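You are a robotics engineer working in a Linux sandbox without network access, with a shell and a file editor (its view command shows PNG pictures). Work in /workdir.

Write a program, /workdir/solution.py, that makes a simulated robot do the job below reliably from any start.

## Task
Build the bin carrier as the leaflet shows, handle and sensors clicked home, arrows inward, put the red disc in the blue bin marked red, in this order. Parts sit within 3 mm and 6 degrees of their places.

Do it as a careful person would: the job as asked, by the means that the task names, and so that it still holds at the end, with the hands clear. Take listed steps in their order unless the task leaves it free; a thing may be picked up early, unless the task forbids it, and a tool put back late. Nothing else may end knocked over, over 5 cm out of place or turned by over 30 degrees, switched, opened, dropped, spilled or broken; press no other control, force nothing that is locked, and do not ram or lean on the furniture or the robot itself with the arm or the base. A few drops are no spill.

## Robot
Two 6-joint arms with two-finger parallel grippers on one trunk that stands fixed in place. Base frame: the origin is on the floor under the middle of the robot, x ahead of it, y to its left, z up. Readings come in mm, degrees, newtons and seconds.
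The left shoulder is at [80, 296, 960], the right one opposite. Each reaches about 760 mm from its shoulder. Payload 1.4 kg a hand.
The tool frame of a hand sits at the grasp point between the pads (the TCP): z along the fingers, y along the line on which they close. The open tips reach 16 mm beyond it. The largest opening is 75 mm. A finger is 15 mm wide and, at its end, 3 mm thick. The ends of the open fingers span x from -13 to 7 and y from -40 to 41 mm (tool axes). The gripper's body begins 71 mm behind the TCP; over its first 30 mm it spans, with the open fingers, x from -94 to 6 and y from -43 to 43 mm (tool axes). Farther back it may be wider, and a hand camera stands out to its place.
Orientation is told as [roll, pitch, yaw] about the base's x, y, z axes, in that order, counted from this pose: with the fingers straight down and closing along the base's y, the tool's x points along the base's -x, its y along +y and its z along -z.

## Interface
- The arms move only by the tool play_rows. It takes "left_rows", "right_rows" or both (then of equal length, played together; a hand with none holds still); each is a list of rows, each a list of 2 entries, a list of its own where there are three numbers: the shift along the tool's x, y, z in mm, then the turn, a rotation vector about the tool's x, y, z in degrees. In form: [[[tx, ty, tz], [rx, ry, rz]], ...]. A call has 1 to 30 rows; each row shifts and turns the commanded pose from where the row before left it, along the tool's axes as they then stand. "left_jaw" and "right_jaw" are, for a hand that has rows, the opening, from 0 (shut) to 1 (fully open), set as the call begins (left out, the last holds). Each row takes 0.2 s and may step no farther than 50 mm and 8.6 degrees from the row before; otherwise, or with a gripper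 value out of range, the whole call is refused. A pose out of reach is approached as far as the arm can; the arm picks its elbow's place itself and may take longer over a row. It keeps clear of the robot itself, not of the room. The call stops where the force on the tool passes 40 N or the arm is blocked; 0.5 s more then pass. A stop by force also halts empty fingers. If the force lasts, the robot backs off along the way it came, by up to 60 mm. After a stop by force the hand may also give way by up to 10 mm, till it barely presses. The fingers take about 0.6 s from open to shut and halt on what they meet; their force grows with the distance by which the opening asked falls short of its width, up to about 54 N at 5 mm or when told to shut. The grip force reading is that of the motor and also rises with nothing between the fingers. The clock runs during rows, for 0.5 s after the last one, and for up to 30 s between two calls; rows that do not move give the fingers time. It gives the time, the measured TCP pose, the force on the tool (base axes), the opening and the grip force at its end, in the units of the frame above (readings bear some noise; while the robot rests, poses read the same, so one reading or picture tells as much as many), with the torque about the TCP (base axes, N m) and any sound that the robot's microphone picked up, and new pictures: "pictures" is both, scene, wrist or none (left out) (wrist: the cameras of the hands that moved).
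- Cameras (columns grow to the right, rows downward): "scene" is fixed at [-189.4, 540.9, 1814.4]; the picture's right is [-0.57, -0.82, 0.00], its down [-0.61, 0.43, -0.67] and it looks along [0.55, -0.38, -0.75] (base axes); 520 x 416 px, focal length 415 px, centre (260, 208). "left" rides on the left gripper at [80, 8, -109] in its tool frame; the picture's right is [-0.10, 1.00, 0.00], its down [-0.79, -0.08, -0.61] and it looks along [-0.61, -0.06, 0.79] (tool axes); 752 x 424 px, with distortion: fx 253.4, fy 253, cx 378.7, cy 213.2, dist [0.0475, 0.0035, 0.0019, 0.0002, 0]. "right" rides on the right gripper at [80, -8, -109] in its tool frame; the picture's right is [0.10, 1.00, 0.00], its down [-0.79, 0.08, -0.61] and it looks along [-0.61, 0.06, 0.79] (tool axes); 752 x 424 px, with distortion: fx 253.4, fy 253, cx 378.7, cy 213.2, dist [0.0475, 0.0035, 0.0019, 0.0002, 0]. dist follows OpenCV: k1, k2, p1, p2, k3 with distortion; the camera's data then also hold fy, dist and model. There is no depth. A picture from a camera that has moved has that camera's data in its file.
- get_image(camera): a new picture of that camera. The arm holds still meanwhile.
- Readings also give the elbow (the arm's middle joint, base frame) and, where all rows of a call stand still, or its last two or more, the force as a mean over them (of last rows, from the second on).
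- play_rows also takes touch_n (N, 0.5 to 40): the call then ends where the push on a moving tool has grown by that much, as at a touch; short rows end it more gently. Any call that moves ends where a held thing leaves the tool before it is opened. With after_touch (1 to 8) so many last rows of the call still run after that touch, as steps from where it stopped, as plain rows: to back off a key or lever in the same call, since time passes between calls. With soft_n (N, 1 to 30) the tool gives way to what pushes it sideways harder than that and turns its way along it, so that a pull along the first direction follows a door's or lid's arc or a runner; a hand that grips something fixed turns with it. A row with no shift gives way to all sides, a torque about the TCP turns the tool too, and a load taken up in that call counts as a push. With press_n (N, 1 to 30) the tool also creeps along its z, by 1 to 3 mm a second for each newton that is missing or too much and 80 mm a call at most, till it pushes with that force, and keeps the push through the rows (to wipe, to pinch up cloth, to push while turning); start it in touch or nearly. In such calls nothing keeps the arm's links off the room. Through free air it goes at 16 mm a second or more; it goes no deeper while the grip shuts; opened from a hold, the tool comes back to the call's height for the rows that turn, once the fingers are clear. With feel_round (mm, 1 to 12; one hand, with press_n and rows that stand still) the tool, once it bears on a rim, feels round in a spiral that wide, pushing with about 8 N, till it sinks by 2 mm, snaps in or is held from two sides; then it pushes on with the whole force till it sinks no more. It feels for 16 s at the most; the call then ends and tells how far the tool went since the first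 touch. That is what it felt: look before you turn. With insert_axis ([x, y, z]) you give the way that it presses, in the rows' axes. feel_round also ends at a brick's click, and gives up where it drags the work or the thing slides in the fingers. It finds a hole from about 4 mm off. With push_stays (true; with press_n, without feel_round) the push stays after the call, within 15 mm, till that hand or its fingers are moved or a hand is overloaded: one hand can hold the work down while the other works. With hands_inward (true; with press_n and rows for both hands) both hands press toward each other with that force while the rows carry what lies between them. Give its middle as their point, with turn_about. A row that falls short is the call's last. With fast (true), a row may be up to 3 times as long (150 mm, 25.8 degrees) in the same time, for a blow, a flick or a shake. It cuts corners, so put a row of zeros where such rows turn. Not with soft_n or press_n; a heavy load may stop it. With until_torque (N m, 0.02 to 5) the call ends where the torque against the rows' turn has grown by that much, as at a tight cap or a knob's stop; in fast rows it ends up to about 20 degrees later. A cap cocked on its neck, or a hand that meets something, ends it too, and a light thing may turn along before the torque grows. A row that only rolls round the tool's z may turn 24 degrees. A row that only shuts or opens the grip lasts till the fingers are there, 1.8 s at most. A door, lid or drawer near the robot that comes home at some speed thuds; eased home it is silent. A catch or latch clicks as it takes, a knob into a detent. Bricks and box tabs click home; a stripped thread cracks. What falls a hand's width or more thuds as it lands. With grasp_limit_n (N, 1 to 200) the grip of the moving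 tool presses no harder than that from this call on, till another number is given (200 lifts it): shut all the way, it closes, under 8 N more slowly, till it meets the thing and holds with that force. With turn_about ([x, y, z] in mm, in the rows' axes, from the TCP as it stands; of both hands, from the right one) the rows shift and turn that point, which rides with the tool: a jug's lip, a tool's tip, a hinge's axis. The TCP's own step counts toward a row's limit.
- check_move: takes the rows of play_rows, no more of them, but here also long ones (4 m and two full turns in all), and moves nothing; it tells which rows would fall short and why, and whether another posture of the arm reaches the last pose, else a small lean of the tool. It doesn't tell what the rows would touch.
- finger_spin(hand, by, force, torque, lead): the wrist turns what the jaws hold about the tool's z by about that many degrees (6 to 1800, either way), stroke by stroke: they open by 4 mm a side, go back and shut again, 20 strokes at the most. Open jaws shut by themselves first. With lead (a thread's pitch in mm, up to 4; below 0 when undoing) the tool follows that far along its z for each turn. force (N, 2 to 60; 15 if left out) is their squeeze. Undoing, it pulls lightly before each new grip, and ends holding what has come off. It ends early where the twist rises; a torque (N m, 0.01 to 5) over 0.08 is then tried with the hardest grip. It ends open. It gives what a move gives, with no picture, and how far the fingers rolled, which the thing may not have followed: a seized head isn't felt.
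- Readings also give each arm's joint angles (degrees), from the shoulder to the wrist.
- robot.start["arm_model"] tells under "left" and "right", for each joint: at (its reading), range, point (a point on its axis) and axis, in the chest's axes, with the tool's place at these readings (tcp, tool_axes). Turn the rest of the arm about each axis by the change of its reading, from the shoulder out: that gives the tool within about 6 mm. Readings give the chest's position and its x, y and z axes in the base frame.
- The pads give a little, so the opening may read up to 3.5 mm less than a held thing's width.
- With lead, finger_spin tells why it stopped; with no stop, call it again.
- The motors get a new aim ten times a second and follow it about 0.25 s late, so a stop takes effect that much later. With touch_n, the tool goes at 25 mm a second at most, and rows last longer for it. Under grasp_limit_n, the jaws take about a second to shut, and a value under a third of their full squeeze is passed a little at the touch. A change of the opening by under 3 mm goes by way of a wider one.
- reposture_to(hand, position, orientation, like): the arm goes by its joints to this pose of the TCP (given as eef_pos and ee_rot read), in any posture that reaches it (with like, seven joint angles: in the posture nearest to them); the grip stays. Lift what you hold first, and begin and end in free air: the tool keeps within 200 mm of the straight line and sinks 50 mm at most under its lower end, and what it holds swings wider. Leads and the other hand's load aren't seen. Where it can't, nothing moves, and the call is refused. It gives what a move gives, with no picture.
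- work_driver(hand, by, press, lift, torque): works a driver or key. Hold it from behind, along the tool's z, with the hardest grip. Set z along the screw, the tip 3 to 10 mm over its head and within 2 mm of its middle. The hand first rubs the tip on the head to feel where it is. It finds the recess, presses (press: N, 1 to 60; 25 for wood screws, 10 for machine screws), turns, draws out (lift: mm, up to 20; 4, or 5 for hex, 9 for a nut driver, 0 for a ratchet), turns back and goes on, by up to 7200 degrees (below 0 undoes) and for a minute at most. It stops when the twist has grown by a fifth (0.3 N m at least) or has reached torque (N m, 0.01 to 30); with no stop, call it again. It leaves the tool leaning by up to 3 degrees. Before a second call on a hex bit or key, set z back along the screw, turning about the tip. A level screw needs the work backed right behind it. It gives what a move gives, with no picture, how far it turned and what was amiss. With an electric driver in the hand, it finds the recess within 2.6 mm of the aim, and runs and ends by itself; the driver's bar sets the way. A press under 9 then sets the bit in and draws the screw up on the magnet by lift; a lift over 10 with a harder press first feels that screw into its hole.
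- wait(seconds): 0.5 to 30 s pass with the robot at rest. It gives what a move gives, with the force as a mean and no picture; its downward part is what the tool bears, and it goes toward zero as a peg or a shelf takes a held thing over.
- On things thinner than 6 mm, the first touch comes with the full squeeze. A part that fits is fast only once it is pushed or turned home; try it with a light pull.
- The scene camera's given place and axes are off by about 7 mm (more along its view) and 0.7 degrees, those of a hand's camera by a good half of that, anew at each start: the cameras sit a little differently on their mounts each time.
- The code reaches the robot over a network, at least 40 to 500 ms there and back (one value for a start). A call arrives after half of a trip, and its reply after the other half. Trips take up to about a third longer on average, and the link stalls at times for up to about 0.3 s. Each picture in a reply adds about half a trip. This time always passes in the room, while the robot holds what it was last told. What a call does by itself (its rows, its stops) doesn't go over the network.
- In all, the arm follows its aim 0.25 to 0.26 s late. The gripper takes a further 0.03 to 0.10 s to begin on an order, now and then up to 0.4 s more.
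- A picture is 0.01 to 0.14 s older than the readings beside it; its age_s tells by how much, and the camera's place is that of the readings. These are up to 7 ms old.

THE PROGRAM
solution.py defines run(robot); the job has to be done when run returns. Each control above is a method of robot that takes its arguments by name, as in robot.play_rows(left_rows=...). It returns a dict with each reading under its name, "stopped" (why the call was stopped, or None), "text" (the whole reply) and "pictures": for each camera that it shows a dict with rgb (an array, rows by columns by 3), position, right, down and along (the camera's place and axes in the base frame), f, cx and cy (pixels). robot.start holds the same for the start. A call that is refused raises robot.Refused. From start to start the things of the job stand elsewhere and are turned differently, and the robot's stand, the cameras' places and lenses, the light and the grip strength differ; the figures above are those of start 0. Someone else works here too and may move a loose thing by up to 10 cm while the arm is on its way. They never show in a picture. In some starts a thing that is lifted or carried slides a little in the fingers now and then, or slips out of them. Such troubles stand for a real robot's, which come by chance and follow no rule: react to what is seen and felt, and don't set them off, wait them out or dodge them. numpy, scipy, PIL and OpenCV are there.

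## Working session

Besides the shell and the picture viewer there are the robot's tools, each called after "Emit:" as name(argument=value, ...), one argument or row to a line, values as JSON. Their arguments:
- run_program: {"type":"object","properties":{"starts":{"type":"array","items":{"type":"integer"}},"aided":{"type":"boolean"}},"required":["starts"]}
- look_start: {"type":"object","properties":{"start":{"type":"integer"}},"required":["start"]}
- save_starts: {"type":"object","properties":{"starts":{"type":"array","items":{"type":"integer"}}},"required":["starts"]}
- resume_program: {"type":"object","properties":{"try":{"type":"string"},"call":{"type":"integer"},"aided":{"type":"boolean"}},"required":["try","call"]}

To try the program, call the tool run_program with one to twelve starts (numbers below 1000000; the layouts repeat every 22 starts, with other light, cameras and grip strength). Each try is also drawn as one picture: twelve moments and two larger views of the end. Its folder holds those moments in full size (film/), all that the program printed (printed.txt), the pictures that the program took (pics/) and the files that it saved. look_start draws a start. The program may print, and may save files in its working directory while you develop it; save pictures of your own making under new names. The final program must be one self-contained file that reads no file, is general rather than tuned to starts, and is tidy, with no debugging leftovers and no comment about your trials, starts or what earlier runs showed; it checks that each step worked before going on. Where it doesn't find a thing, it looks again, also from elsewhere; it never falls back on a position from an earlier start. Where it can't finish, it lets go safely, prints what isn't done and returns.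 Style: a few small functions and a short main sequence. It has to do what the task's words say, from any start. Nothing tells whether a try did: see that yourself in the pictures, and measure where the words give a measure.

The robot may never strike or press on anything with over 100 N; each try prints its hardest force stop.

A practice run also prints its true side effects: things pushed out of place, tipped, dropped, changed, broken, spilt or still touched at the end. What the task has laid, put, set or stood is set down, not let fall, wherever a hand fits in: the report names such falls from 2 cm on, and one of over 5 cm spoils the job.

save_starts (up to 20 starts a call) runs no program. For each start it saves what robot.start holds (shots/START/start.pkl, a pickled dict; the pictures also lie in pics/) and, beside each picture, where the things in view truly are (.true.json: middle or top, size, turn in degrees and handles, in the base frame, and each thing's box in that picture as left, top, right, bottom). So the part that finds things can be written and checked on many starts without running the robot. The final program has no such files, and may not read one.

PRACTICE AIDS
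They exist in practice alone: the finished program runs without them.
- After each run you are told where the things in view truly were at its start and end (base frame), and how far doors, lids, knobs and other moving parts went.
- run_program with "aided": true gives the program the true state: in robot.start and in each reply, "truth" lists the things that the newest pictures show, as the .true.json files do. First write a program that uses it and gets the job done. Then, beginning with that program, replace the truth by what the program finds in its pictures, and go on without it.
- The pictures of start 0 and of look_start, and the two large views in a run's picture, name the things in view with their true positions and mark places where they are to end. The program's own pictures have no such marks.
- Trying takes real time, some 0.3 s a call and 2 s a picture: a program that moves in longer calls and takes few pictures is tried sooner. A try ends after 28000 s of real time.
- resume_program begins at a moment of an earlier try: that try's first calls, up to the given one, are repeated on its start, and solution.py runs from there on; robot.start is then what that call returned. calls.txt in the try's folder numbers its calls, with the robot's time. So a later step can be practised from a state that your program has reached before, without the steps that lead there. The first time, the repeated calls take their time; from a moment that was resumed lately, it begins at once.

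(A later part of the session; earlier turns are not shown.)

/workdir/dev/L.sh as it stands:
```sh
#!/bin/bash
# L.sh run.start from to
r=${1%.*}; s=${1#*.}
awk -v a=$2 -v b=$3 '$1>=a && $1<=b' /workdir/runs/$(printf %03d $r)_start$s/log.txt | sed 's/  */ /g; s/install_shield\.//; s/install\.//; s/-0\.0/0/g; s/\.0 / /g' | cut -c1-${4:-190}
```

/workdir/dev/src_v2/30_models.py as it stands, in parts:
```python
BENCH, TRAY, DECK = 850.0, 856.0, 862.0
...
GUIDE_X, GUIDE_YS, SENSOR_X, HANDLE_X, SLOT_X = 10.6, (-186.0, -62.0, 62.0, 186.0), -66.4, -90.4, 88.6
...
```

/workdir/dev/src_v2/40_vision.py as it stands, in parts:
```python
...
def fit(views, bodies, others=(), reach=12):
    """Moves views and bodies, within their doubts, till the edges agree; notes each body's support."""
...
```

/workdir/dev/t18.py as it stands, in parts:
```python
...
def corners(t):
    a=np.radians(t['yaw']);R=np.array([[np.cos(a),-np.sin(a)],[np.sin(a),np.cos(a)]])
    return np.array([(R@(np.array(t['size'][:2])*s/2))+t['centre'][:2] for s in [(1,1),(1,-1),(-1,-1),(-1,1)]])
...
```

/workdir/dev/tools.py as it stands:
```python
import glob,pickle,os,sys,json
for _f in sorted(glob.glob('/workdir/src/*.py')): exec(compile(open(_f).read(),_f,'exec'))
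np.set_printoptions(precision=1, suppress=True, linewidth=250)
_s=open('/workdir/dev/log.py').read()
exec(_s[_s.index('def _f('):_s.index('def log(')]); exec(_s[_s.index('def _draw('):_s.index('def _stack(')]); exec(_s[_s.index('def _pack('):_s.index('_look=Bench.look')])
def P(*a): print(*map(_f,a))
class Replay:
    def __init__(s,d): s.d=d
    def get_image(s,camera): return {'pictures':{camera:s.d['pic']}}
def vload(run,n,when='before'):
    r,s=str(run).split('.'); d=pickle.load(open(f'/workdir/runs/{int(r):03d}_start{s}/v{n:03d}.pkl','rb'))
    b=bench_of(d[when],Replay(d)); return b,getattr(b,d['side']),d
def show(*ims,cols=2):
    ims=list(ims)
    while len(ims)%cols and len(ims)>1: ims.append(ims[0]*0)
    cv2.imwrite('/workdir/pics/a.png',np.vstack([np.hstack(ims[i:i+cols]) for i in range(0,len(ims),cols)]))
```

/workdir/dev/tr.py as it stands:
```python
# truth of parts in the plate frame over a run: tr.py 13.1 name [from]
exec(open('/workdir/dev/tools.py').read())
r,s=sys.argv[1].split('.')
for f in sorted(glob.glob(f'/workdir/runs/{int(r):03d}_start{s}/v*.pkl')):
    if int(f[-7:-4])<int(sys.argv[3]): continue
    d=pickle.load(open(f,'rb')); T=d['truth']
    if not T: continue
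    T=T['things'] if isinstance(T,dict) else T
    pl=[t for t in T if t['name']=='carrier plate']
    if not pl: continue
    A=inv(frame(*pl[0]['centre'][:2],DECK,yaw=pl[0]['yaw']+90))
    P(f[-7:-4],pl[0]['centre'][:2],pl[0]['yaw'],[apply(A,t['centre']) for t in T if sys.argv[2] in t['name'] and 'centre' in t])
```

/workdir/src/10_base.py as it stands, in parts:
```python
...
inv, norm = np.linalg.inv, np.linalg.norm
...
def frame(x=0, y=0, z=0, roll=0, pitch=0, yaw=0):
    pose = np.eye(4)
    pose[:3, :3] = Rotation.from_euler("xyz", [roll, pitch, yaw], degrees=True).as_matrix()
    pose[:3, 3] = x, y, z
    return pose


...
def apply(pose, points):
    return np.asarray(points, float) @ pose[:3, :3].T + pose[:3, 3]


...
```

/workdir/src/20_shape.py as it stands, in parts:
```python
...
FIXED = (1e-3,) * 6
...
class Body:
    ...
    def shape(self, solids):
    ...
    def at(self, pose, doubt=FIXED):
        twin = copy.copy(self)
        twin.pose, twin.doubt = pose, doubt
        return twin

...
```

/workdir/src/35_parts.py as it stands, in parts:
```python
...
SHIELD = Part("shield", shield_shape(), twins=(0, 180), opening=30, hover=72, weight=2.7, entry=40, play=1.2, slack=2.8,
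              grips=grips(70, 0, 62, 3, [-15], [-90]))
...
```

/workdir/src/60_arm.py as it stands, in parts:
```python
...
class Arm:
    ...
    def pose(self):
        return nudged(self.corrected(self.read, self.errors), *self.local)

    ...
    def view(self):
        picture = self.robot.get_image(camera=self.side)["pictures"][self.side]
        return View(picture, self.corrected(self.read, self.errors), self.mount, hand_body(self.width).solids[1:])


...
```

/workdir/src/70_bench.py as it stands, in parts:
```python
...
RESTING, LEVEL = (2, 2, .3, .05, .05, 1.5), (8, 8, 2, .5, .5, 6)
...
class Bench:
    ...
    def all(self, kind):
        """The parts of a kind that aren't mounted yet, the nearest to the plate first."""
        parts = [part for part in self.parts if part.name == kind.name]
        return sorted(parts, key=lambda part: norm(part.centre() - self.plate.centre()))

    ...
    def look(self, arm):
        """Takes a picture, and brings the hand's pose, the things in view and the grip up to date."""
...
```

```bash
cd /workdir && grep -n "HOME\|look" runs/016_start2/log.txt | awk -F: '{print $2":"$3":"$4":"$5":"$6":"$7":"$8}' | awk '$1>=370 && $1<=530' | cut -c1-200; python3 dev/tr.py 16.2 'carrier bin' 370 | head -40
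```

```text
374   look l local [-1.8 -3.0 -5.8 0.9 -0.2 0.3] pl:0.91/267 di:0.70/13 po:0.59/20 G:0.90/188::
374 ## HOME True green bin [-0.2 1.2 -0.0] <10.4 -122.8 -0.0 0.0 -0.0 0.1> 0.90/188::::::
377   look l local [-8.2 -1.6 1.0 -0.7 -0.8 0.9] pl:0.78/60 R:0.88/205 W:0.83/279:::
383   look l local [-8.5 -0.9 0.7 -0.8 -0.9 1.1] pl:0.51/12 R:0.88/206 W:0.75/198:::
385   look l local [-7.7 -2.1 -0.0 -0.7 -0.8 0.7] pl:0.71/28 R:0.93/206 W:0.76/200 off [7.9 441.6 16.5 0.1 0.4 3.6] grip <-10.9 47.1 69.2 -0.4 -19.9 0.8>:::
388   look l local [-2.4 -0.7 -1.8 0.2 0.0 0.3] pl:0.88/483 G:0.76/72 W:0.86/188 off [3.4 0.7 26.5 1.3 1.0 0.2] grip <-10.9 47.3 69.3 -0.9 -19.8 1.2>:::
393   look l local [-2.1 -0.8 -2.2 0.4 0.0 0.2] pl:0.84/535 G:0.80/88 W:0.81/168 off [-0.1 0.1 7.2 0.2 0.2 0.1] grip <-10.9 47.4 69.8 -1.0 -19.6 1.2>:::
400   look l local [0.8 -0.5 -2.8 0.5 0.2 0.5] pl:0.88/391 G:0.74/145 W:0.93/162:::
400 ## HOME True white bin [-1.0 -0.6 0.9] <9.6 -0.6 0.9 0.0 -0.0 -0.0> 0.93/162::::::
403   look l local [-8.7 -0.0 -0.8 -0.8 -1.1 0.2] R:0.86/267:::::
409   look l local [-7.5 0.1 -1.3 -1.0 -1.0 0.0] R:0.75/197:::::
411   look l local [-7.5 0.1 -1.3 -1.0 -1.0 0.0] R:0.76/201 off [-2.3 454.7 21.4 0.4 -0.1 3.5] grip <-9.9 47.1 69.4 -0.4 -20.0 0.7>:::::
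414   look l local [-2.0 -0.6 -0.5 -0.5 -0.6 -0.3] pl:0.78/217 R:0.87/195 G:0.68/22 W:0.63/57 off [3.0 -1.1 31.6 0.9 0.9 -0.3] grip <-9.8 47.3 68.7 -1.0 -20.1 1.1>::
419   look l local [-1.7 -0.4 -0.6 -0.3 -0.8 -0.4] pl:0.73/229 R:0.80/178 G:0.54/15 W:0.50/74 off [0.2 -0.5 7.6 0.2 -0.4 -0.1] grip <-9.8 47.4 69.2 -1.2 -19.9 1.2>::
429   look l local [-1.4 0.9 -1.5 -0.5 -1.2 0.2] pl:0.61/156 R:0.79/168 G:0.50/56 W:0.55/138::
429 ## HOME True red bin [0.4 1.0 1.1] <11.0 125.0 1.1 0.0 -0.0 0.1> 0.79/168::::::
433   look r local [0.4 1.6 1.3 -0.4 -1.6 -0.5] di:0.98/68 po:0.56/19::::
442   look r local [1.5 0.7 -0.7 0.6 -2.5 -0.1] di:0.98/68 po:0.60/23::::
444   look r local [1.2 -0.0 -0.4 0.2 -0.1 -0.5] di:0.98/68 po:0.68/38 off [-4.1 -667.1 40.1 -15.4 15.5 -92.7] grip <-0.8 0.0 12.5 1.2 -10.3 -0.3>::::
446   look r local [2.6 -1.9 -6.7 -1.1 -0.2 -0.2] pl:0.81/46 di:0.96/36 R:0.64/79 W:0.47/21 off [3.2 -5.2 39.4 -0.2 1.4 0.2] grip <-0.3 0.2 12.6 0.5 -9.2 -0.2>::
455   look r local [2.4 -1.2 -7.0 -1.7 0.0 -0.2] pl:0.86/119 di:0.52/40 R:0.91/164 W:0.41/99::
458   look l local [-2.6 0.4 -1.1 -0.2 -1.6 0.1] pl:0.76/177 R:0.83/180 G:0.70/70 W:0.60/152::
458 ## HOME True disc [-3.2 2.9 -6.5] <7.4 131.4 7.5 3.7 0.7 83.6> 0.98/68::::::
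461   look r local [-2.1 -1.9 -0.6 0.0 -1.5 -0.0] pl:0.86/230 R:0.69/87 G:0.75/197 W:0.56/140::
461 ## HOME False green bin [-1.0 2.1 3.1] <9.6 -121.9 3.1 0.0 -0.1 -0.1> 0.75/197::::::
464   look r local [-0.5 -2.0 -1.3 -0.3 -0.5 -0.0] pl:0.85/213 R:0.77/105 G:0.86/195 W:0.73/176::
471   look r local [-0.3 -2.4 -1.8 -0.3 -0.3 -0.0] pl:0.83/294 R:0.57/55 G:0.66/197 W:0.68/136::
473   look r local [-0.3 -2.8 -1.9 -0.2 -0.4 0.1] pl:0.93/181 R:0.80/89 G:0.71/224 W:0.64/159 off [1.1 2.6 26.4 0.3 -0.6 -0.0] grip <-9.2 47.5 67.1 -0.2 -19.1 0.3>::
476   look r local [-1.4 -1.1 -2.0 -0.2 -0.5 0.3] pl:0.91/194 R:0.73/91 G:0.70/225 W:0.60/164 off [1.9 3.8 30.8 0.3 -0.1 0.5] grip <-9.2 47.5 67.0 -0.5 -19.1 0.4>::
483   look r local [-0.9 -1.6 -2.1 -0.3 -0.4 0.0] pl:0.91/294 R:0.62/59 G:0.73/222 W:0.67/143 off [1.0 0.1 5.7 0.3 0.2 0.2] grip <-9.1 47.5 67.1 -0.8 -19.1 0.5>::
494   look r local [-1.9 -1.7 -2.4 0.5 -0.6 -0.1] pl:0.77/149 R:0.66/63 G:0.70/188 W:0.55/148::
494 ## HOME True green bin [1.7 -0.2 1.0] <12.3 -124.2 1.0 0.0 -0.0 0.3> 0.70/188::::::
496   look r local [-1.4 0.0 -2.7 -0.5 -0.8 -0.2] pl:0.91/152 R:0.71/172 G:0.66/120 W:0.76/147 di:0.92/35:
496 ## HOME False white bin [-0.4 0.1 3.2] <10.2 0.1 3.2 0.1 -0.2 -0.1> 0.76/147::::::
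499   look r local [0.4 -1.2 -4.5 -0.7 -0.1 -0.2] pl:0.80/200 R:0.72/188 G:0.74/78 W:0.88/181 di:0.98/68:
506   look r local [-0.2 -1.2 -5.2 -0.7 -0.3 -0.1] pl:0.92/311 R:0.71/176 G:0.65/67 W:0.77/205 di:0.87/55:
508   look r local [0.2 -1.4 -4.4 -0.7 -0.3 -0.1] pl:0.88/190 R:0.64/192 G:0.82/44 W:0.66/210 di:0.98/68 off [1.7 1.1 29.4 0.1 -1.1 0.0] grip <-11.1 47.5 69.9 0.3 -19.3 0.1>:
511   look r local [-1.1 -0.3 -4.9 -0.8 -0.2 0.1] pl:0.89/242 R:0.66/191 G:0.81/54 W:0.63/203 di:0.98/68 off [-1.1 3.1 23.9 -0.0 0.6 0.4] grip <-11.1 47.6 69.6 0.0 -19.4 0.2>:
519   look r local [-1.0 -0.3 -5.2 -0.8 -0.3 -0.0] pl:0.87/285 R:0.68/178 G:0.73/59 W:0.65/202 di:0.97/37 off [0.6 0.5 6.4 0.4 0.0 0.1] grip <-11.0 47.6 69.6 -0.4 -19.4 0.2>:
527   look r local [-0.2 -0.7 -3.8 -0.5 -0.6 -0.3] pl:0.79/149 R:0.67/166 G:0.65/118 W:0.65/147 di:0.97/31:
527 ## HOME False white bin [2.2 -0.3 2.0] <12.8 -0.3 2.0 0.0 -0.0 0.8> 0.65/147::::::
530   look r local [0.4 -1.4 -4.9 -0.7 0.1 -0.1] pl:0.80/202 R:0.64/188 G:0.73/77 W:0.85/181 di:0.98/68:
374 [398.0 -15.0] -90.0 [[13.0 580.0 33.0] [24.0 444.0 33.0] [10.0 -122.0 39.0]]
377 [398.0 -15.0] -90.0 [[13.0 580.0 33.0] [24.0 444.0 33.0] [10.0 -122.0 39.0]]
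383 [398.0 -15.0] -90.0 [[13.0 580.0 33.0] [24.0 444.0 33.0] [10.0 -122.0 39.0]]
385 [398.0 -15.0] -90.0 [[13.0 580.0 33.0] [23.0 443.0 56.0] [10.0 -122.0 39.0]]
388 [398.0 -15.0] -90.0 [[13.0 580.0 33.0] [15.0 0.0 65.0] [10.0 -122.0 39.0]]
393 [398.0 -15.0] -90.0 [[13.0 580.0 33.0] [11.0 0.0 46.0] [10.0 -122.0 39.0]]
400 [398.0 -15.0] -90.0 [[13.0 580.0 33.0] [10.0 0.0 39.0] [10.0 -122.0 39.0]]
403 [398.0 -15.0] -90.0 [[13.0 580.0 33.0] [10.0 0.0 39.0] [10.0 -122.0 39.0]]
409 [398.0 -15.0] -90.0 [[13.0 579.0 33.0] [10.0 0.0 39.0] [10.0 -122.0 39.0]]
411 [398.0 -15.0] -90.0 [[13.0 579.0 61.0] [10.0 0.0 39.0] [10.0 -122.0 39.0]]
414 [398.0 -15.0] -90.0 [[14.0 122.0 69.0] [10.0 0.0 39.0] [10.0 -122.0 39.0]]
419 [398.0 -15.0] -90.0 [[10.0 123.0 45.0] [10.0 0.0 39.0] [10.0 -122.0 39.0]]
429 [398.0 -15.0] -90.0 [[10.0 124.0 39.0] [10.0 0.0 39.0] [10.0 -122.0 39.0]]
433 [398.0 -15.0] -90.0 [[10.0 124.0 39.0] [10.0 0.0 39.0] [10.0 -122.0 39.0]]
442 [398.0 -15.0] -90.0 [[10.0 124.0 39.0] [10.0 0.0 39.0] [10.0 -122.0 39.0]]
444 [398.0 -15.0] -90.0 [[10.0 124.0 39.0] [10.0 0.0 39.0] [10.0 -122.0 39.0]]
446 [398.0 -15.0] -90.0 [[10.0 124.0 39.0] [10.0 0.0 39.0] [10.0 -122.0 39.0]]
455 [398.0 -15.0] -90.0 [[10.0 124.0 39.0] [10.0 0.0 39.0] [10.0 -122.0 39.0]]
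458 [398.0 -15.0] -90.0 [[10.0 124.0 39.0] [10.0 0.0 39.0] [10.0 -122.0 39.0]]
461 [398.0 -15.0] -90.0 [[10.0 124.0 39.0] [10.0 0.0 39.0] [10.0 -122.0 39.0]]
464 [398.0 -15.0] -90.0 [[10.0 124.0 39.0] [10.0 0.0 39.0] [10.0 -122.0 39.0]]
471 [398.0 -15.0] -90.0 [[10.0 124.0 39.0] [10.0 0.0 39.0] [10.0 -122.0 39.0]]
473 [398.0 -15.0] -90.0 [[10.0 124.0 39.0] [10.0 0.0 39.0] [12.0 -121.0 64.0]]
476 [398.0 -15.0] -90.0 [[10.0 124.0 39.0] [10.0 0.0 39.0] [14.0 -120.0 68.0]]
483 [398.0 -15.0] -90.0 [[10.0 124.0 39.0] [10.0 0.0 39.0] [13.0 -124.0 43.0]]
494 [398.0 -15.0] -90.0 [[10.0 124.0 39.0] [10.0 0.0 39.0] [13.0 -124.0 39.0]]
496 [398.0 -15.0] -90.0 [[10.0 124.0 39.0] [10.0 0.0 39.0] [13.0 -124.0 39.0]]
499 [398.0 -15.0] -90.0 [[10.0 124.0 39.0] [10.0 0.0 39.0] [13.0 -124.0 39.0]]
506 [398.0 -15.0] -90.0 [[10.0 124.0 39.0] [10.0 -1.0 39.0] [13.0 -124.0 39.0]]
508 [398.0 -15.0] -90.0 [[10.0 124.0 39.0] [12.0 1.0 67.0] [13.0 -124.0 39.0]]
511 [398.0 -15.0] -90.0 [[10.0 124.0 39.0] [10.0 3.0 61.0] [13.0 -124.0 39.0]]
519 [398.0 -15.0] -90.0 [[10.0 124.0 39.0] [12.0 0.0 44.0] [13.0 -124.0 39.0]]
527 [398.0 -15.0] -90.0 [[10.0 124.0 39.0] [12.0 0.0 39.0] [13.0 -124.0 39.0]]
530 [398.0 -15.0] -90.0 [[10.0 124.0 39.0] [12.0 0.0 39.0] [13.0 -124.0 39.0]]
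538 [398.0 -15.0] -90.0 [[10.0 124.0 39.0] [12.0 -1.0 39.0] [13.0 -124.0 39.0]]
540 [398.0 -15.0] -90.0 [[10.0 124.0 39.0] [14.0 1.0 67.0] [13.0 -124.0 39.0]]
543 [398.0 -15.0] -90.0 [[10.0 124.0 39.0] [12.0 2.0 61.0] [13.0 -124.0 39.0]]
550 [398.0 -15.0] -90.0 [[10.0 124.0 39.0] [11.0 1.0 43.0] [13.0 -124.0 39.0]]
559 [398.0 -15.0] -90.0 [[10.0 124.0 39.0] [12.0 0.0 39.0] [13.0 -124.0 39.0]]
562 [398.0 -15.0] -90.0 [[10.0 124.0 39.0] [12.0 0.0 39.0] [13.0 -124.0 39.0]]
```

```bash
cd /workdir && cat dev/v.py; python3 dev/v.py 16.2:496r:100,0,560,424,2
```

```text
import sys,cv2,numpy as np,glob
# v.py run:n[:x,y,w,h,scale] ...
ims=[]
for a in sys.argv[1:]:
    p=a.split(':'); r,s=p[0].split('.'); f=f'/workdir/runs/{int(r):03d}_start{s}/'
    if p[1].endswith('r'):
        import pickle; im=pickle.load(open(f+'v%03d.pkl'%int(p[1][:-1]),'rb'))['pic']['rgb'][::-1,::-1,::-1]; im=(255*(im/255)**.7).astype(np.uint8)
    else: im=cv2.imread(f+'v%03d.jpg'%int(p[1]))
    if len(p)>2:
        x,y,w,h,sc=map(float,p[2].split(',')); im=cv2.resize(im[int(y):int(y+h),int(x):int(x+w)],None,fx=sc,fy=sc,interpolation=cv2.INTER_CUBIC)
    ims.append(im)
H=max(i.shape[0] for i in ims);W=max(i.shape[1] for i in ims); cols=max(1,min(len(ims),1560//W))
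ims=[cv2.copyMakeBorder(i,0,H-i.shape[0],0,W-i.shape[1],0) for i in ims]
while len(ims)%cols: ims.append(ims[0]*0)
cv2.imwrite('/workdir/pics/a.png',np.vstack([np.hstack(ims[i:i+cols]) for i in range(0,len(ims),cols)]))
```

View /workdir/pics/a.png

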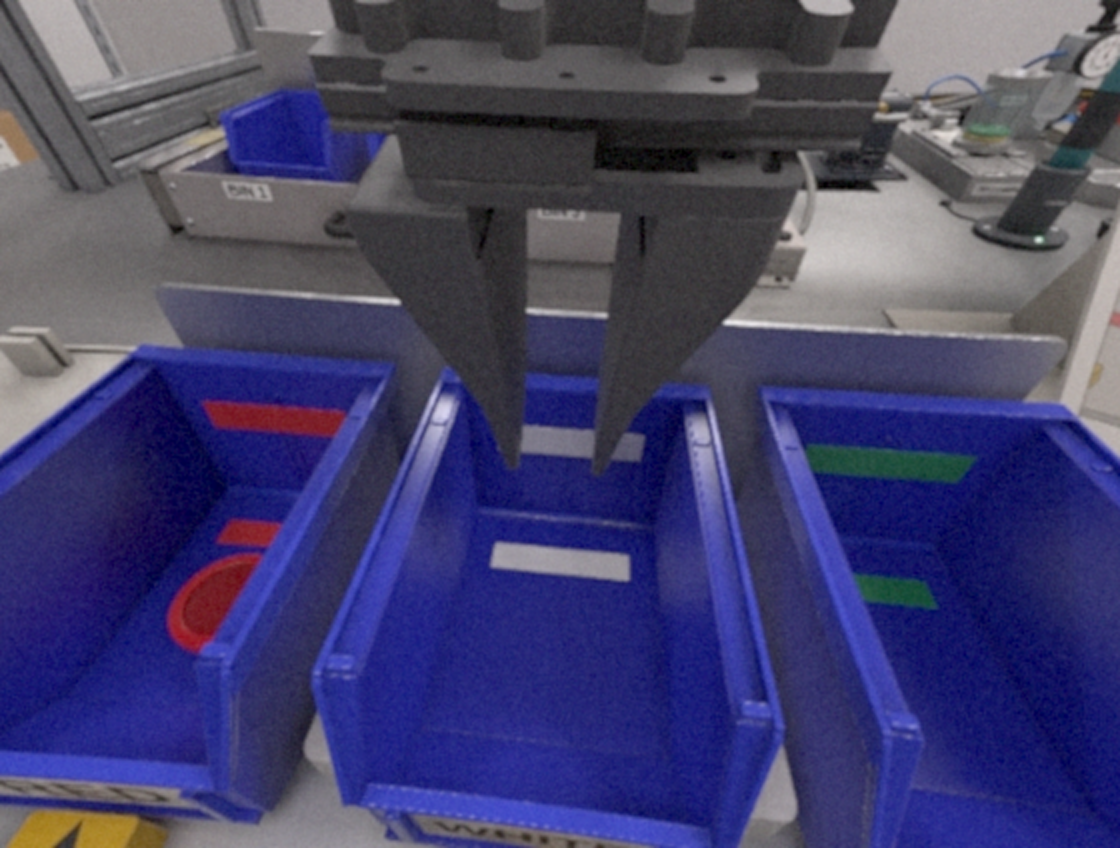

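```bash
cd /workdir && cat > dev/t1.py <<'E'
exec(open('/workdir/dev/tools.py').read())
def true_of(d,name):
    T=d['truth']; T=T['things'] if isinstance(T,dict) else T
    pl=[t for t in T if t['name']=='carrier plate'][0]
    A=frame(*pl['centre'][:2],DECK,yaw=pl['yaw']+90)
    return A,[(t['name'],apply(inv(A),t['centre']),t.get('size')) for t in T if name in t['name'] and 'centre' in t]
for run,ns in [('16.2',None),('16.5',None)]:
  r,s=run.split('.')
  for f in sorted(glob.glob(f'/workdir/runs/{int(r):03d}_start{s}/v*.pkl')):
    n=int(f[-7:-4])
    if n<240 or n>400: continue
    b,arm,d=vload(run,n,'after')
    if b.all(SHIELD): continue
    sh=[s for s in b.plate.solids if np.ptp(s.corners[:,2])>90]
    b.plate.shape([s for s in b.plate.solids if s not in sh])
    v=arm.view(); v.pose=arm.pose; v.doubt=(3,3,3,1,1,1)
    pl=b.plate.at(b.plate.pose)
    shield=SHIELD.at(pl.pose@frame(SLOT_X),(.01,3,3,.3,.01,.01))
    others=[p for p in b.parts if p is not b.plate]
    fit([v],[pl],others+[shield],6)
    if pl.seen<250: continue
    v.doubt=FIXED
    fit([v],[shield],others+[pl],6)
    P(run,n,arm.side[0],'%.2f/%d'%(pl.support,pl.seen),inv(pl.pose)@shield.pose,'%.2f/%d'%(shield.support,shield.seen),true_of(d,'shield')[1][:1], sh[0].corners.mean(0))
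E
python3 dev/t1.py
```

```text
16.2 255 r 0.91/646 <88.6 -1.8 -1.0 0.1 -0.0 -0.0> 0.17/31 [[splash shield [88.0 0.0 50.0] [340.0 3.0 100.0]]] [88.5 0.2 50.1]
16.2 269 r 0.85/824 <88.6 0.2 0.4 0.2 -0.0 0.0> 0.75/114 [[splash shield [88.0 0.0 50.0] [340.0 3.0 100.0]]] [88.5 0.2 50.1]
16.2 283 r 0.93/973 <88.6 -0.1 -0.9 0.0 -0.0 -0.0> 0.79/35 [[splash shield [88.0 0.0 50.0] [340.0 3.0 100.0]]] [88.5 0.2 50.1]
16.2 295 r 0.93/1079 <88.6 -0.1 0.2 0.1 -0.0 0.0> 0.72/107 [[splash shield [88.0 0.0 50.0] [340.0 3.0 100.0]]] [88.5 0.2 50.1]
16.2 310 r 0.94/869 <88.6 -0.5 0.7 -0.0 0.0 -0.0> 0.73/27 [[splash shield [88.0 0.0 50.0] [340.0 3.0 100.0]]] [88.5 0.2 50.1]
16.2 322 r 0.92/1079 <88.6 -0.8 0.2 -0.1 0.0 -0.0> 0.88/118 [[splash shield [88.0 0.0 50.0] [340.0 3.0 100.0]]] [88.5 0.2 50.1]
16.2 339 r 0.92/602 <88.6 -0.6 -0.2 0.3 -0.0 0.0> 0.82/78 [[splash shield [88.0 0.0 50.0] [340.0 3.0 100.0]]] [88.5 0.2 50.1]
16.2 348 r 0.93/1140 <88.6 0.1 0.2 0.1 -0.0 0.0> 0.77/81 [[splash shield [88.0 0.0 50.0] [340.0 3.0 100.0]]] [88.5 0.2 50.1]
16.2 362 l 0.97/470 <88.6 -0.2 -1.1 0.2 -0.0 -0.0> 0.62/85 [[splash shield [88.0 0.0 50.0] [340.0 3.0 100.0]]] [88.5 0.2 50.1]
16.2 367 l 0.95/500 <88.6 -0.0 0.8 0.1 -0.0 -0.0> 0.63/112 [[splash shield [88.0 0.0 50.0] [340.0 3.0 100.0]]] [88.5 0.2 50.1]
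16.2 388 l 0.95/434 <88.6 0.1 -1.7 0.1 -0.0 -0.0> 0.81/88 [[splash shield [88.0 0.0 50.0] [340.0 3.0 100.0]]] [88.5 0.2 50.1]
16.2 393 l 0.94/475 <88.6 -0.1 -1.8 0.3 -0.0 -0.0> 0.93/97 [[splash shield [88.0 0.0 50.0] [340.0 3.0 100.0]]] [88.5 0.2 50.1]
16.2 400 l 0.96/311 <88.6 0.2 -1.2 0.7 -0.0 -0.0> 0.75/86 [[splash shield [88.0 0.0 50.0] [340.0 3.0 100.0]]] [88.5 0.2 50.1]
16.5 243 r 0.94/725 <88.6 0.6 -1.2 0.0 -0.0 0.0> 0.87/53 [[splash shield [88.0 1.0 50.0] [340.0 3.0 100.0]]] [88.6 0.4 49.9]
16.5 257 r 0.90/873 <88.6 0.5 0.3 0.1 -0.0 0.0> 0.81/129 [[splash shield [88.0 1.0 50.0] [340.0 3.0 100.0]]] [88.6 0.4 49.9]
16.5 270 r 0.95/992 <88.6 0.3 0.9 0.1 -0.0 0.0> 0.65/34 [[splash shield [88.0 1.0 50.0] [340.0 3.0 100.0]]] [88.6 0.4 49.9]
16.5 282 r 0.92/1081 <88.6 0.4 -0.4 0.2 -0.0 0.0> 0.80/93 [[splash shield [88.0 1.0 50.0] [340.0 3.0 100.0]]] [88.6 0.4 49.9]
16.5 296 r 0.93/853 <88.6 -0.0 0.4 0.0 -0.0 0.0> 0.64/39 [[splash shield [88.0 1.0 50.0] [340.0 3.0 100.0]]] [88.6 0.4 49.9]
16.5 310 r 0.91/1085 <88.6 -0.1 -0.1 0.0 -0.0 -0.0> 0.70/94 [[splash shield [88.0 1.0 50.0] [340.0 3.0 100.0]]] [88.6 0.4 49.9]
16.5 325 r 0.91/654 <88.6 -0.6 -0.5 -0.3 0.0 -0.0> 0.79/89 [[splash shield [88.0 1.0 50.0] [340.0 3.0 100.0]]] [88.6 0.4 49.9]
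16.5 333 r 0.94/1143 <88.6 0.5 0.0 0.1 -0.0 0.0> 0.83/78 [[splash shield [88.0 1.0 50.0] [340.0 3.0 100.0]]] [88.6 0.4 49.9]
16.5 347 l 0.96/427 <88.6 0.5 -1.4 0.4 -0.0 -0.0> 0.67/93 [[splash shield [88.0 1.0 50.0] [340.0 3.0 100.0]]] [88.6 0.4 49.9]
16.5 353 l 0.94/508 <88.6 0.1 0.7 0.1 -0.0 -0.0> 0.80/118 [[splash shield [88.0 1.0 50.0] [340.0 3.0 100.0]]] [88.6 0.4 49.9]
16.5 376 l 0.94/430 <88.6 0.3 -1.9 0.1 -0.0 -0.0> 0.84/87 [[splash shield [88.0 1.0 50.0] [340.0 3.0 100.0]]] [88.6 0.4 49.9]
16.5 381 l 0.95/495 <88.6 0.1 -1.8 0.2 -0.0 -0.0> 0.89/88 [[splash shield [88.0 1.0 50.0] [340.0 3.0 100.0]]] [88.6 0.4 49.9]
16.5 388 l 0.97/309 <88.6 0.6 -2.1 0.8 -0.0 0.0> 0.77/85 [[splash shield [88.0 1.0 50.0] [340.0 3.0 100.0]]] [88.6 0.4 49.9]
```

```bash
cd /workdir && cat > dev/t2.py <<'E'
exec(open('/workdir/dev/tools.py').read())
def true_of(d,name):
    T=d['truth']; T=T['things'] if isinstance(T,dict) else T
    pl=[t for t in T if t['name']=='carrier plate'][0]
    A=frame(*pl['centre'][:2],DECK,yaw=pl['yaw']+90)
    return [apply(inv(A),t['centre']) for t in T if name in t['name'] and 'centre' in t]
for run,lo,hi in [('16.2',360,530),('16.5',345,480),('16.4',360,455)]:
  r,s=run.split('.')
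  for f in sorted(glob.glob(f'/workdir/runs/{int(r):03d}_start{s}/v*.pkl')):
    n=int(f[-7:-4])
    if n<lo or n>hi: continue
    b,arm,d=vload(run,n,'after')
    if not arm.held or 'bin' not in arm.held.name or abs(arm.held.pose[1,3])>200: continue
    was=apply(inv(b.plate.pose)@arm.held.pose,(0,0,39))
    sh=[s for s in b.plate.solids if np.ptp(s.corners[:,2])>90]
    b.plate.shape([s for s in b.plate.solids if s not in sh])
    b.parts.append(SHIELD.at(b.plate.pose@frame(SLOT_X),RESTING))
    for k in range(3): b.look(arm)
    now=apply(inv(b.plate.pose)@arm.held.pose,(0,0,39))
    t=min(true_of(d,'carrier bin'),key=lambda p:norm(p-now))
    P(run,n,arm.side[0],arm.held.name,'%.2f/%d'%(b.plate.support,b.plate.seen),'was',was-t,'now',now-t,'%.2f'%arm.held.support)
E
python3 dev/t2.py
```

```text
16.2 362 l green bin 0.96/470 was [-1.4 0.5 0.6] now [-1.6 0.5 0.7] 0.77
16.2 367 l green bin 0.94/477 was [-0.2 0.0 0.4] now [-0.4 0.0 0.6] 0.75
16.2 388 l white bin 0.94/424 was [-0.3 -0.2 0.4] now [-0.2 -0.3 0.3] 0.86
16.2 393 l white bin 0.93/468 was [-0.3 -0.1 0.2] now [-0.3 -0.1 0.0] 0.82
16.2 414 l red bin 0.76/160 was [0.2 0.2 1.6] now [0.4 0.1 1.5] 0.86
16.2 419 l red bin 0.71/166 was [0.5 0.3 1.6] now [0.7 0.3 1.1] 0.80
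16.2 473 r green bin 0.89/124 was [-0.7 -0.7 1.4] now [-0.3 -0.8 0.7] 0.70
16.2 476 r green bin 0.94/140 was [-1.6 -0.6 1.8] now [-1.3 -0.7 1.2] 0.70
16.2 483 r green bin 0.92/227 was [-1.3 -0.1 1.7] now [-1.0 -0.2 0.8] 0.73
16.2 508 r white bin 0.90/147 was [-0.6 -0.0 1.4] now [-0.5 -0.0 0.5] 0.66
16.2 511 r white bin 0.93/198 was [-0.2 0.1 1.9] now [-0.0 0.2 1.2] 0.64
16.2 519 r white bin 0.90/228 was [-0.8 0.3 1.4] now [-0.6 0.3 0.6] 0.66
16.5 347 l green bin 0.94/429 was [-1.1 0.4 1.2] now [-1.2 0.4 1.3] 0.76
16.5 353 l green bin 0.94/501 was [-0.8 -1.0 -0.2] now [-0.9 -1.0 0.0] 0.72
16.5 376 l white bin 0.93/434 was [-0.3 -0.3 0.1] now [-0.1 -0.5 -0.1] 0.82
16.5 381 l white bin 0.93/502 was [-0.6 -0.5 -0.2] now [-0.5 -0.6 -0.5] 0.81
16.5 402 l red bin 0.72/122 was [-0.9 0.4 1.4] now [-0.5 0.2 1.2] 0.83
16.5 407 l red bin 0.73/178 was [0.3 -0.7 0.4] now [0.5 -0.8 -0.1] 0.81
16.5 431 r red bin 0.66/150 was [-0.2 0.1 1.3] now [0.1 0.1 0.9] 0.79
16.5 434 r red bin 0.69/153 was [-0.1 -0.4 1.3] now [0.3 -0.5 0.9] 0.80
16.5 440 r red bin 0.78/234 was [0.1 -0.3 1.4] now [0.2 -0.3 1.0] 0.79
16.5 464 r red bin 0.65/165 was [-0.6 0.1 0.7] now [-0.4 0.1 0.5] 0.80
16.5 467 r red bin 0.71/176 was [-0.0 -0.6 1.6] now [0.4 -0.6 1.1] 0.81
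16.5 474 r red bin 0.62/189 was [0.0 -0.5 1.1] now [0.1 -0.5 1.0] 0.80
16.4 360 l green bin 0.94/517 was [-0.0 -0.1 -0.6] now [-0.2 -0.1 -0.4] 0.73
16.4 383 l white bin 0.96/470 was [-0.6 -0.1 0.9] now [-0.6 -0.2 0.8] 0.86
16.4 389 l white bin 0.95/506 was [0.2 -0.1 0.1] now [0.2 -0.2 -0.1] 0.80
16.4 413 l red bin 0.72/140 was [-1.0 0.8 2.1] now [-0.9 0.7 1.9] 0.85
16.4 421 l red bin 0.77/195 was [0.1 1.3 1.1] now [0.3 1.3 0.7] 0.82
16.4 443 r red bin 0.66/136 was [-0.9 0.5 1.0] now [-0.3 0.5 0.3] 0.81
16.4 446 r red bin 0.70/127 was [-1.5 0.3 1.3] now [-1.0 0.2 0.8] 0.82
16.4 452 r red bin 0.78/219 was [0.1 1.0 0.7] now [0.3 1.0 0.4] 0.77
```

```bash
cd /workdir && dev/L.sh 16.2 476 494 170; dev/L.sh 16.5 402 419 170
```

```text
476 look r local [-1.4 -1.1 -2 -0.2 -0.5 0.3] pl:0.91/194 R:0.73/91 G:0.70/225 W:0.60/164 off [1.9 3.8 30.8 0.3 -0.1 0.5] grip <-9.2 47.5 67 -0.5 -19.1 0.4>
477 insert.engage.dab r <405.2 -90.5 948.4 -0.1 -19.6 0.7> w 9 F [-3.7 -3.5 0.4] off [4.9 3.6 20.8 0.6 -0.6 0.4]
478 insert.engage.dab r <400.1 -94.8 941.3 -1.2 -17.9 0.8> w 9 F [0.7 0.3 0.1] off [-2.4 -2 14.4 -0.5 1.1 0.1]
479 insert.engage.move r <398.3 -94.3 937.3 -1.4 -17.4 0.8> w 9 F [0.2 0.6 -0.1] off [-4.8 -1.7 10.4 -0.6 1.6 0.1]
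480 lower.settle.move r <403.8 -92.5 936.7 -0.6 -18.5 0.7> w 9 F [4.4 4.1 1.3] off [2 1 9.4 0.1 0.5 0.2]
481 lower.settle.move r <401.6 -92.9 931.6 -0.8 -18.6 0.8> w 9 F [2.8 2.3 -0.7] off [0 0.4 4.4 -0.1 0.4 0.3]
482 lower.settle.move r <401.9 -93 933.5 -0.6 -18.9 0.8> w 9 F [0.3 0.8 -2.3] off [0.7 0.5 6.2 0.1 0.1 0.3]
483 look r local [-0.9 -1.6 -2.1 -0.3 -0.4 0.0] pl:0.91/294 R:0.62/59 G:0.73/222 W:0.67/143 off [1 0.1 5.7 0.3 0.2 0.2] grip <-9.1 47.5 67.1 -0.8 -19.1 0.5>
484 insert.lower.dab r <402.7 -92.4 928.9 -0.9 -18.9 0.7> w 9 F [-0.5 -0.5 3.6] off [1.5 1 1.3 0.1 0.1 0.2]
485 insert.lower.dab r <402.5 -92.5 928.5 -0.9 -19.2 0.7> w 9 F [-0.1 1.3 5.6] off [1.6 0.9 1 0.1 -0.2 0.2]
486 insert.lower.dab r <402.8 -92.5 928.7 -1 -19 0.7> w 9 F [0.9 0 5.0] off [1.7 0.8 1.2 0 0 0.2]
487 insert.lower.dab r <402.4 -92.5 928.5 -1 -19.2 0.7> w 9 F [0.9 1.5 5.2] off [1.5 0.8 1 0 -0.2 0.2]
488 insert.lower.dab r <402.3 -92.6 928.4 -1 -19.2 0.7> w 9 F [1 1.2 5.1] off [1.4 0.7 0.9 0 -0.2 0.2]
489 insert.lower.dab r <401.6 -93.9 928.8 -1 -19.2 0.5> w 9 F [1.6 0 3.2] off [0.6 -0.7 1.3 0 -0.2 0]
490 carry.release.move r <402.6 -93.8 929.1 -1 -18.9 0.9> w 9 F [-3.3 -1.9 -0.7]
491 carry.release.jaw r <402.6 -93 929.2 -0.8 -18.9 0.8> w 21.1 F [-0.6 -1 0.7]
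492 carry.release.move r <404.2 -93 968.2 -0.8 -18.4 1.2> w 21.1 F [-7.2 -3.1 -3.7]
493 is_home.travel r <412.4 -138.6 974.9 -0.1 -9.6 0.4> w 21.1 F [-2.3 -0.9 0.3]
494 look r local [-1.9 -1.7 -2.4 0.5 -0.6 -0.1] pl:0.77/149 R:0.66/63 G:0.70/188 W:0.55/148
494 ## HOME True green bin [1.7 -0.2 1.0] <12.3 -124.2 1 0 0 0.3> 0.70/188
402 look l local [-2.8 0.5 0.4 -0.4 -0.4 -0.8] pl:0.69/171 R:0.84/213 G:0.55/22 W:0.45/24 off [1.5 2.9 32.4 0.6 0.1 -0.4] grip <-11.3 47.6 67.5 -1 -30 0.8>
403 insert.engage.dab l <395.8 153.8 944.5 -1.3 -29.9 0.7> w 9.2 F [-2.9 1.8 -1.3] off [-0.8 0.6 15.4 -0.1 0 0.0]
404 insert.engage.move l <391.5 154 938.5 -0.9 -28.5 0.3> w 9.2 F [0.8 -0.8 -0.4] off [-7 1.1 8.9 0.2 1.4 -0.2]
405 lower.settle.move l <396.7 152.1 938.5 -1.6 -29.8 0.9> w 9.2 F [-1.7 0.8 -1.5] off [0 -1.4 9.6 -0.4 0.1 0.1]
406 lower.settle.move l <396.8 152.4 937 -1.2 -30.1 0.5> w 9.2 F [3.2 -2.2 0.9] off [0.3 -0.7 7.8 0 -0.2 -0.1]
407 look l local [-1.8 1.5 -0.4 -0.3 -0.4 -0.6] pl:0.74/242 R:0.81/168 G:0.39/18 W:0.52/51 off [2.1 0.3 6.4 0 -0.6 0] grip <-11.6 47.7 68.3 -1 -29.6 0.8>
408 insert.lower.dab l <398.3 153.1 930.8 -1.3 -30.2 0.8> w 8.8 F [-0.5 -1.2 3.8] off [2.5 -0.3 1 -0.2 -0.6 0]
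409 insert.lower.dab l <398.1 153.5 930.5 -1.5 -30.3 1.0> w 8.8 F [0.2 -0.8 6.2] off [2.5 -0.1 0.9 -0.4 -0.7 0.1]
410 insert.lower.dab l <397.8 153.2 931.1 -1.3 -29.7 0.9> w 8.8 F [1 -0.7 1.7] off [1.5 -0.2 1.2 -0.2 -0.1 0.1]
411 insert.lower.dab l <397.7 152.8 930.9 -1.4 -29.8 1.0> w 8.8 F [0.8 -1.5 5.6] off [1.5 -0.7 1.1 -0.3 -0.2 0.1]
412 insert.lower.dab l <396.8 151.3 931 -1.4 -29.8 0.9> w 8.8 F [0.2 -0.3 3.2] off [0.6 -2.2 1.2 -0.3 -0.2 0.0]
413 insert.lower.dab l <397.5 152 930.7 -1.3 -29.8 0.8> w 8.8 F [-1.9 0.2 0.5] off [1.3 -1.4 0.8 -0.2 -0.2 0]
414 insert.lower.dab l <397.7 152.4 930.8 -1.3 -29.8 1.0> w 8.8 F [-2.1 -0.2 2.8] off [1.7 -0.9 0.9 -0.2 -0.2 0.2]
415 insert.lower.dab l <397.5 151.3 931 -1.3 -30 0.7> w 8.8 F [1.6 -0.8 3.7] off [1.4 -2.1 1.2 -0.2 -0.4 -0.1]
416 carry.release.move l <398.4 151.8 930.7 -1.4 -30.2 0.7> w 8.8 F [-0.5 -0.2 0.9]
417 carry.release.jaw l <398.2 151.8 930.4 -1.2 -30.1 0.6> w 21.1 F [-0.7 0.5 0.5]
418 carry.release.move l <399.1 152.5 964.9 -0.9 -29.7 0.5> w 21.1 F [-0.6 0.6 -2.2]
419 is_home.travel l <408.7 107.8 978.8 0 -10.3 0> w 21.1 F [0.7 -0.2 1.0]
```

```bash
cd /workdir && dev/L.sh 16.7 88 112 200 | grep -v "settle" ; dev/L.sh 16.7 129 176 200 | grep -v "settle\|travel"
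```

```text
91 carry.release.move r <398.7 -22.1 887.2 0.8 -16 0> w 21.5 F [2.3 2.1 1.1]
92 carry.release.jaw r <398.4 -22.7 885.6 0.7 -15.9 0> w 33.4 F [0.9 1 1.0]
93 carry.release.move r <396.7 -24.6 913.5 0.4 -15.5 0.1> w 33.4 F [-3.3 -3 -2.1]
93 ## PLAN t=125 cpu=17 3 left guide [<-7 0 21 0 -15 0.0> 22] <407.3 -21 861.8 -0.1 0 0> <10.6 186 0 0 0 0.0>
94 carry.park.travel r <272.2 -329.6 1000.7 -0.4 -10.1 0.1> w 33.4 F [0.7 0.2 0.6]
95 pick.pinch.jaw l <268.7 332.2 999 0 -9.9 0.2> w 37.6 F [1.7 -1.2 0.1]
96 pick.pinch.travel l <401.2 -23.4 914.3 -0.3 -14.9 -0.2> w 37.6 F [0.5 -0.5 1.4]
97 look l local [-3.1 1.4 -1.8 0.1 -0.1 -0.1] pl:0.77/491 gu:0.70/123 G:0.75/43 sh:0.80/36
100 pick.pinch.jaw l <401.9 -22.5 882.7 -0.2 -15.2 0.2> w 21.7 F [1.2 -1.3 0.6]
101 look l local [-4 1 -1.9 0.1 -0.1 -0.4] pl:0.78/441 gu:0.59/92 G:0.87/20 sh:0.75/30
102 carry.pick.move l <401.1 -21.9 906.2 0 -14.9 0.0> w 22.2 F [-3.1 1.4 -0.9] off [-0.3 -187.9 23.4 0.2 0.2 0.3]
103 look l local [-3.9 0 -2.1 0.1 -0.1 -0.3] pl:0.77/470 gu:0.68/102 G:0.86/37 sh:0.76/33 off [-1.1 -188.5 2.5 1.9 -0.5 -1.1] grip <-5.4 0.7 41.8 -1.9 -14.4 1.8>
104 !! stopped in row 1 (left hand): the held thing left the tool; the commanded pose is now the measured one ['stopped in row 1 (left hand): the held thing left the tool; the commanded pose is now th
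104 carry.insert.travel l <401 -22.9 905.8 0.1 -14.9 0.0> w 0 F [-0.8 0.5 -0.1] off [-1.3 -188.4 2.4 2 -0.5 -1.1]
104 ## PRINT Trying again: stopped in row 1 (left hand): the held thing left the tool; the commanded pose is now the measured one
105 free_hands.release.move l <401 -22.9 905.8 0.1 -14.9 0.0> w 0 F [0.4 -0.4 0.3]
106 free_hands.release.jaw l <401 -23 905.8 0.1 -14.9 0.0> w 12 F [0.3 0 0.0]
107 free_hands.release.move l <400.9 -20.6 939 0 -15 0.1> w 12 F [-7 6.5 -3.9]
108 survey.park.travel l <271.8 330.2 1001 0.3 -10 0.1> w 12 F [0.6 -0.3 0.9]
109 find_again.survey.travel r <419.3 -103.4 994.5 -0.1 -12.2 0.1> w 33.4 F [-2 -0.8 -0.8]
110 look r local [-2 -0.9 -0.8 0 -0.2 0.1] pl:0.77/453 gu:0.87/77 G:0.47/53 sh:0.57/42
110 ## REFOUND guide <407.3 -22.8 861.3 0.1 0.8 -1.7> 0.72/145
110 ## PLAN t=152 cpu=20 3 left guide [<-7 0 21 0 -15 0.0> 22] <407.3 -22.8 861.3 0.1 0.8 -1.7> <10.6 186 0 0 0 0>
111 carry.park.travel r <271 -328.3 1001.3 -0.7 -9.9 0> w 33.4 F [0.5 0.6 1.6]
112 pick.pinch.jaw l <270.5 330.1 1000.9 0.1 -10.2 0.2> w 38 F [0.1 -0.5 1.1]
129 carry.release.move l <403.6 165.4 908 0.2 -15 -0.2> w 33.6 F [-0.5 0.4 -1.4]
131 look l local [-0.3 -0.6 -0.3 -0.2 0 -0.3] pl:0.89/456 G:0.82/225 W:0.48/74 sh:0.79/74 gu:0.70/159
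131 ## HOME True guide [-0.1 0.6 0] <10.5 186.6 0 0 0 0.3> 0.70/159
131 ## PLAN t=181 cpu=23 3 right guide [<-7 0 21 0 -15 0.0> 22] <387.2 -442.5 856.4 0 0 -6.3> <10.6 62 0 0 0 0.0>
133 pick.pinch.jaw r <270.5 -328.7 1000.9 -0.6 -9.8 0.3> w 37.4 F [0.5 0.1 -0.2]
135 look r local [0.3 3.1 -1.1 0.4 0 -0.1] pl:0.76/95 gu:0.79/129 gu:0.89/109 gu:0.89/168 se:0.85/95 se:0.89/98 di:0.93/66 ha:0.10/43 se:0.93/101 po:0.50/21
140 pick.pinch.jaw r <380 -441.6 876.9 -0.3 -14.7 -6.3> w 21.7 F [-1.7 0.4 -0.1]
141 look r local [-0.2 2.3 -1.3 0.5 -0.3 -0.4] pl:0.71/75 gu:0.77/122 gu:0.81/83 gu:0.85/130 se:0.79/69 se:0.91/99 di:0.88/64 ha:0.03/19 se:0.95/102 po:0.53/24
142 carry.pick.move r <379.6 -442 898 -0.2 -14.3 -6.7> w 21.7 F [-2.3 0.8 -3.6] off [-22.2 -483.4 16 0.1 0.8 -6.6]
143 look r local [-0.6 2 -1.6 0.5 -0.1 -0.4] pl:0.78/92 gu:0.79/143 gu:0.88/100 gu:0.77/131 se:0.84/94 se:0.91/99 di:0.93/66 ha:0.05/45 se:0.94/101 po:0.50/21 off [-22.5 -483.8 15.7 -0.2 0.9 -6.6] gri
145 carry.insert.move r <402.7 38.7 895.7 -0.6 -14.1 0.1> w 21.7 F [2.5 2.3 4.5] off [1 -2.2 13.7 -0.6 0.9 0.0]
146 look r local [-3.4 -2.5 -1.9 -0.3 -0.2 0.6] pl:0.74/521 gu:0.72/110 G:0.58/84 sh:0.86/61 off [-0.5 -6.8 13.2 -1.6 0.6 0.4] grip <-7.8 0.2 20.5 0.3 -14.7 0>
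147 insert.engage.dab r <402.1 38.1 894 -0.2 -15 0.7> w 21.7 F [-2.4 -2 1.9] off [2.1 -2.4 11.8 -0.4 -0.3 0.2]
148 insert.engage.dab r <402.3 39.8 893.9 0.1 -14.9 0.3> w 21.7 F [3.2 2.4 7.6] off [2.3 -0.6 11.7 -0.1 -0.2 -0.1]
149 insert.engage.dab r <400 40.8 883 -0.3 -14.3 0.6> w 21.7 F [-1.5 -2.7 -2.4] off [-0.3 0.2 0.8 -0.6 0.4 0.0]
150 insert.engage.move r <399.6 41 882 -0.2 -14.4 0.6> w 21.7 F [1.8 2.3 1.9] off [-0.7 0.5 -0.2 -0.5 0.3 0.1]
151 insert.lower.dab r <400.6 41.3 881.1 -0.1 -14.8 0.5> w 21.7 F [4.6 4.6 5.9] off [0.5 0.8 -1.1 -0.3 -0.1 0.0]
152 insert.lower.dab r <401.6 39.6 881 -0.1 -14.9 0.3> w 21.7 F [1.4 3.5 2.3] off [1.6 -0.9 -1.2 -0.3 -0.2 -0.2]
153 insert.lower.dab r <400.6 40.4 881.2 0.3 -15.2 0.4> w 21.7 F [3.3 3.5 5.7] off [0.6 0.1 -1 0.1 -0.4 0.0]
154 carry.release.move r <401.1 39.7 881.3 0 -15 0.4> w 21.7 F [-4.4 -1.9 -0.8]
155 carry.release.jaw r <401.8 40.4 880.3 0.2 -15.2 0.4> w 33.6 F [0.4 0.8 1.4]
156 carry.release.move r <402 41.4 911.3 0.4 -15.5 0.4> w 33.6 F [-4.9 -4.2 -1.8]
158 look r local [-3.4 -2.5 -1.9 -0.3 -0.2 0.6] pl:0.12/63 gu:0.31/50 G:0.03/19 W:0.13/12 sh:0.24/36
161 look l local [-0.9 0 -1.1 0 0 -0.1] pl:0.83/623 G:0.59/122 sh:0.75/61
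163 look l local [-2.2 -1.5 -1.7 0.3 0 0.2] pl:0.80/524 gu:0.80/78 G:0.73/45 sh:0.69/36
165 look l local [-0.4 -0.7 -0.6 -0.1 0.1 -0.2] pl:0.77/554 G:0.72/175 W:0.51/29 sh:0.82/74
167 look l local [-0.8 0.2 -1.3 0.1 -0.1 0.0] pl:0.72/711 gu:0.80/60 G:0.66/170 W:0.45/14 sh:0.72/61
169 look l local [-1.6 -0.1 -2.7 0.2 -0.2 -0.1] pl:0.68/610 gu:0.86/39 G:0.53/103 W:0.52/33 sh:0.68/105
171 look l local [-0.9 -1.6 0.1 0.1 0.1 -0.1] pl:0.83/841 gu:0.72/31 gu:0.92/158 se:0.67/65 se:0.70/65 di:0.94/25 po:0.80/20 G:0.87/201 W:0.26/20 sh:0.87/48
173 look l local [-1.7 -1.5 -1.2 0.4 0.3 0.1] pl:0.84/422 G:0.57/53 sh:0.62/46
175 look l local [-1.1 -0.4 -1.3 0.2 -0.2 0.1] pl:0.72/699 gu:0.89/127 G:0.70/188 W:0.47/42 sh:0.87/81
175 ## PRINT Stopped: not found: guide. Not done: guide, guide, guide, shield, sensor, sensor, sensor, handle, green bin, white bin, red bin, disc, green bin, white bin, red bin
```

```bash
cd /workdir && python3 dev/v.py 16.7:158 16.7:161 16.7:163r 16.7:146
```

```text
(no output)
```

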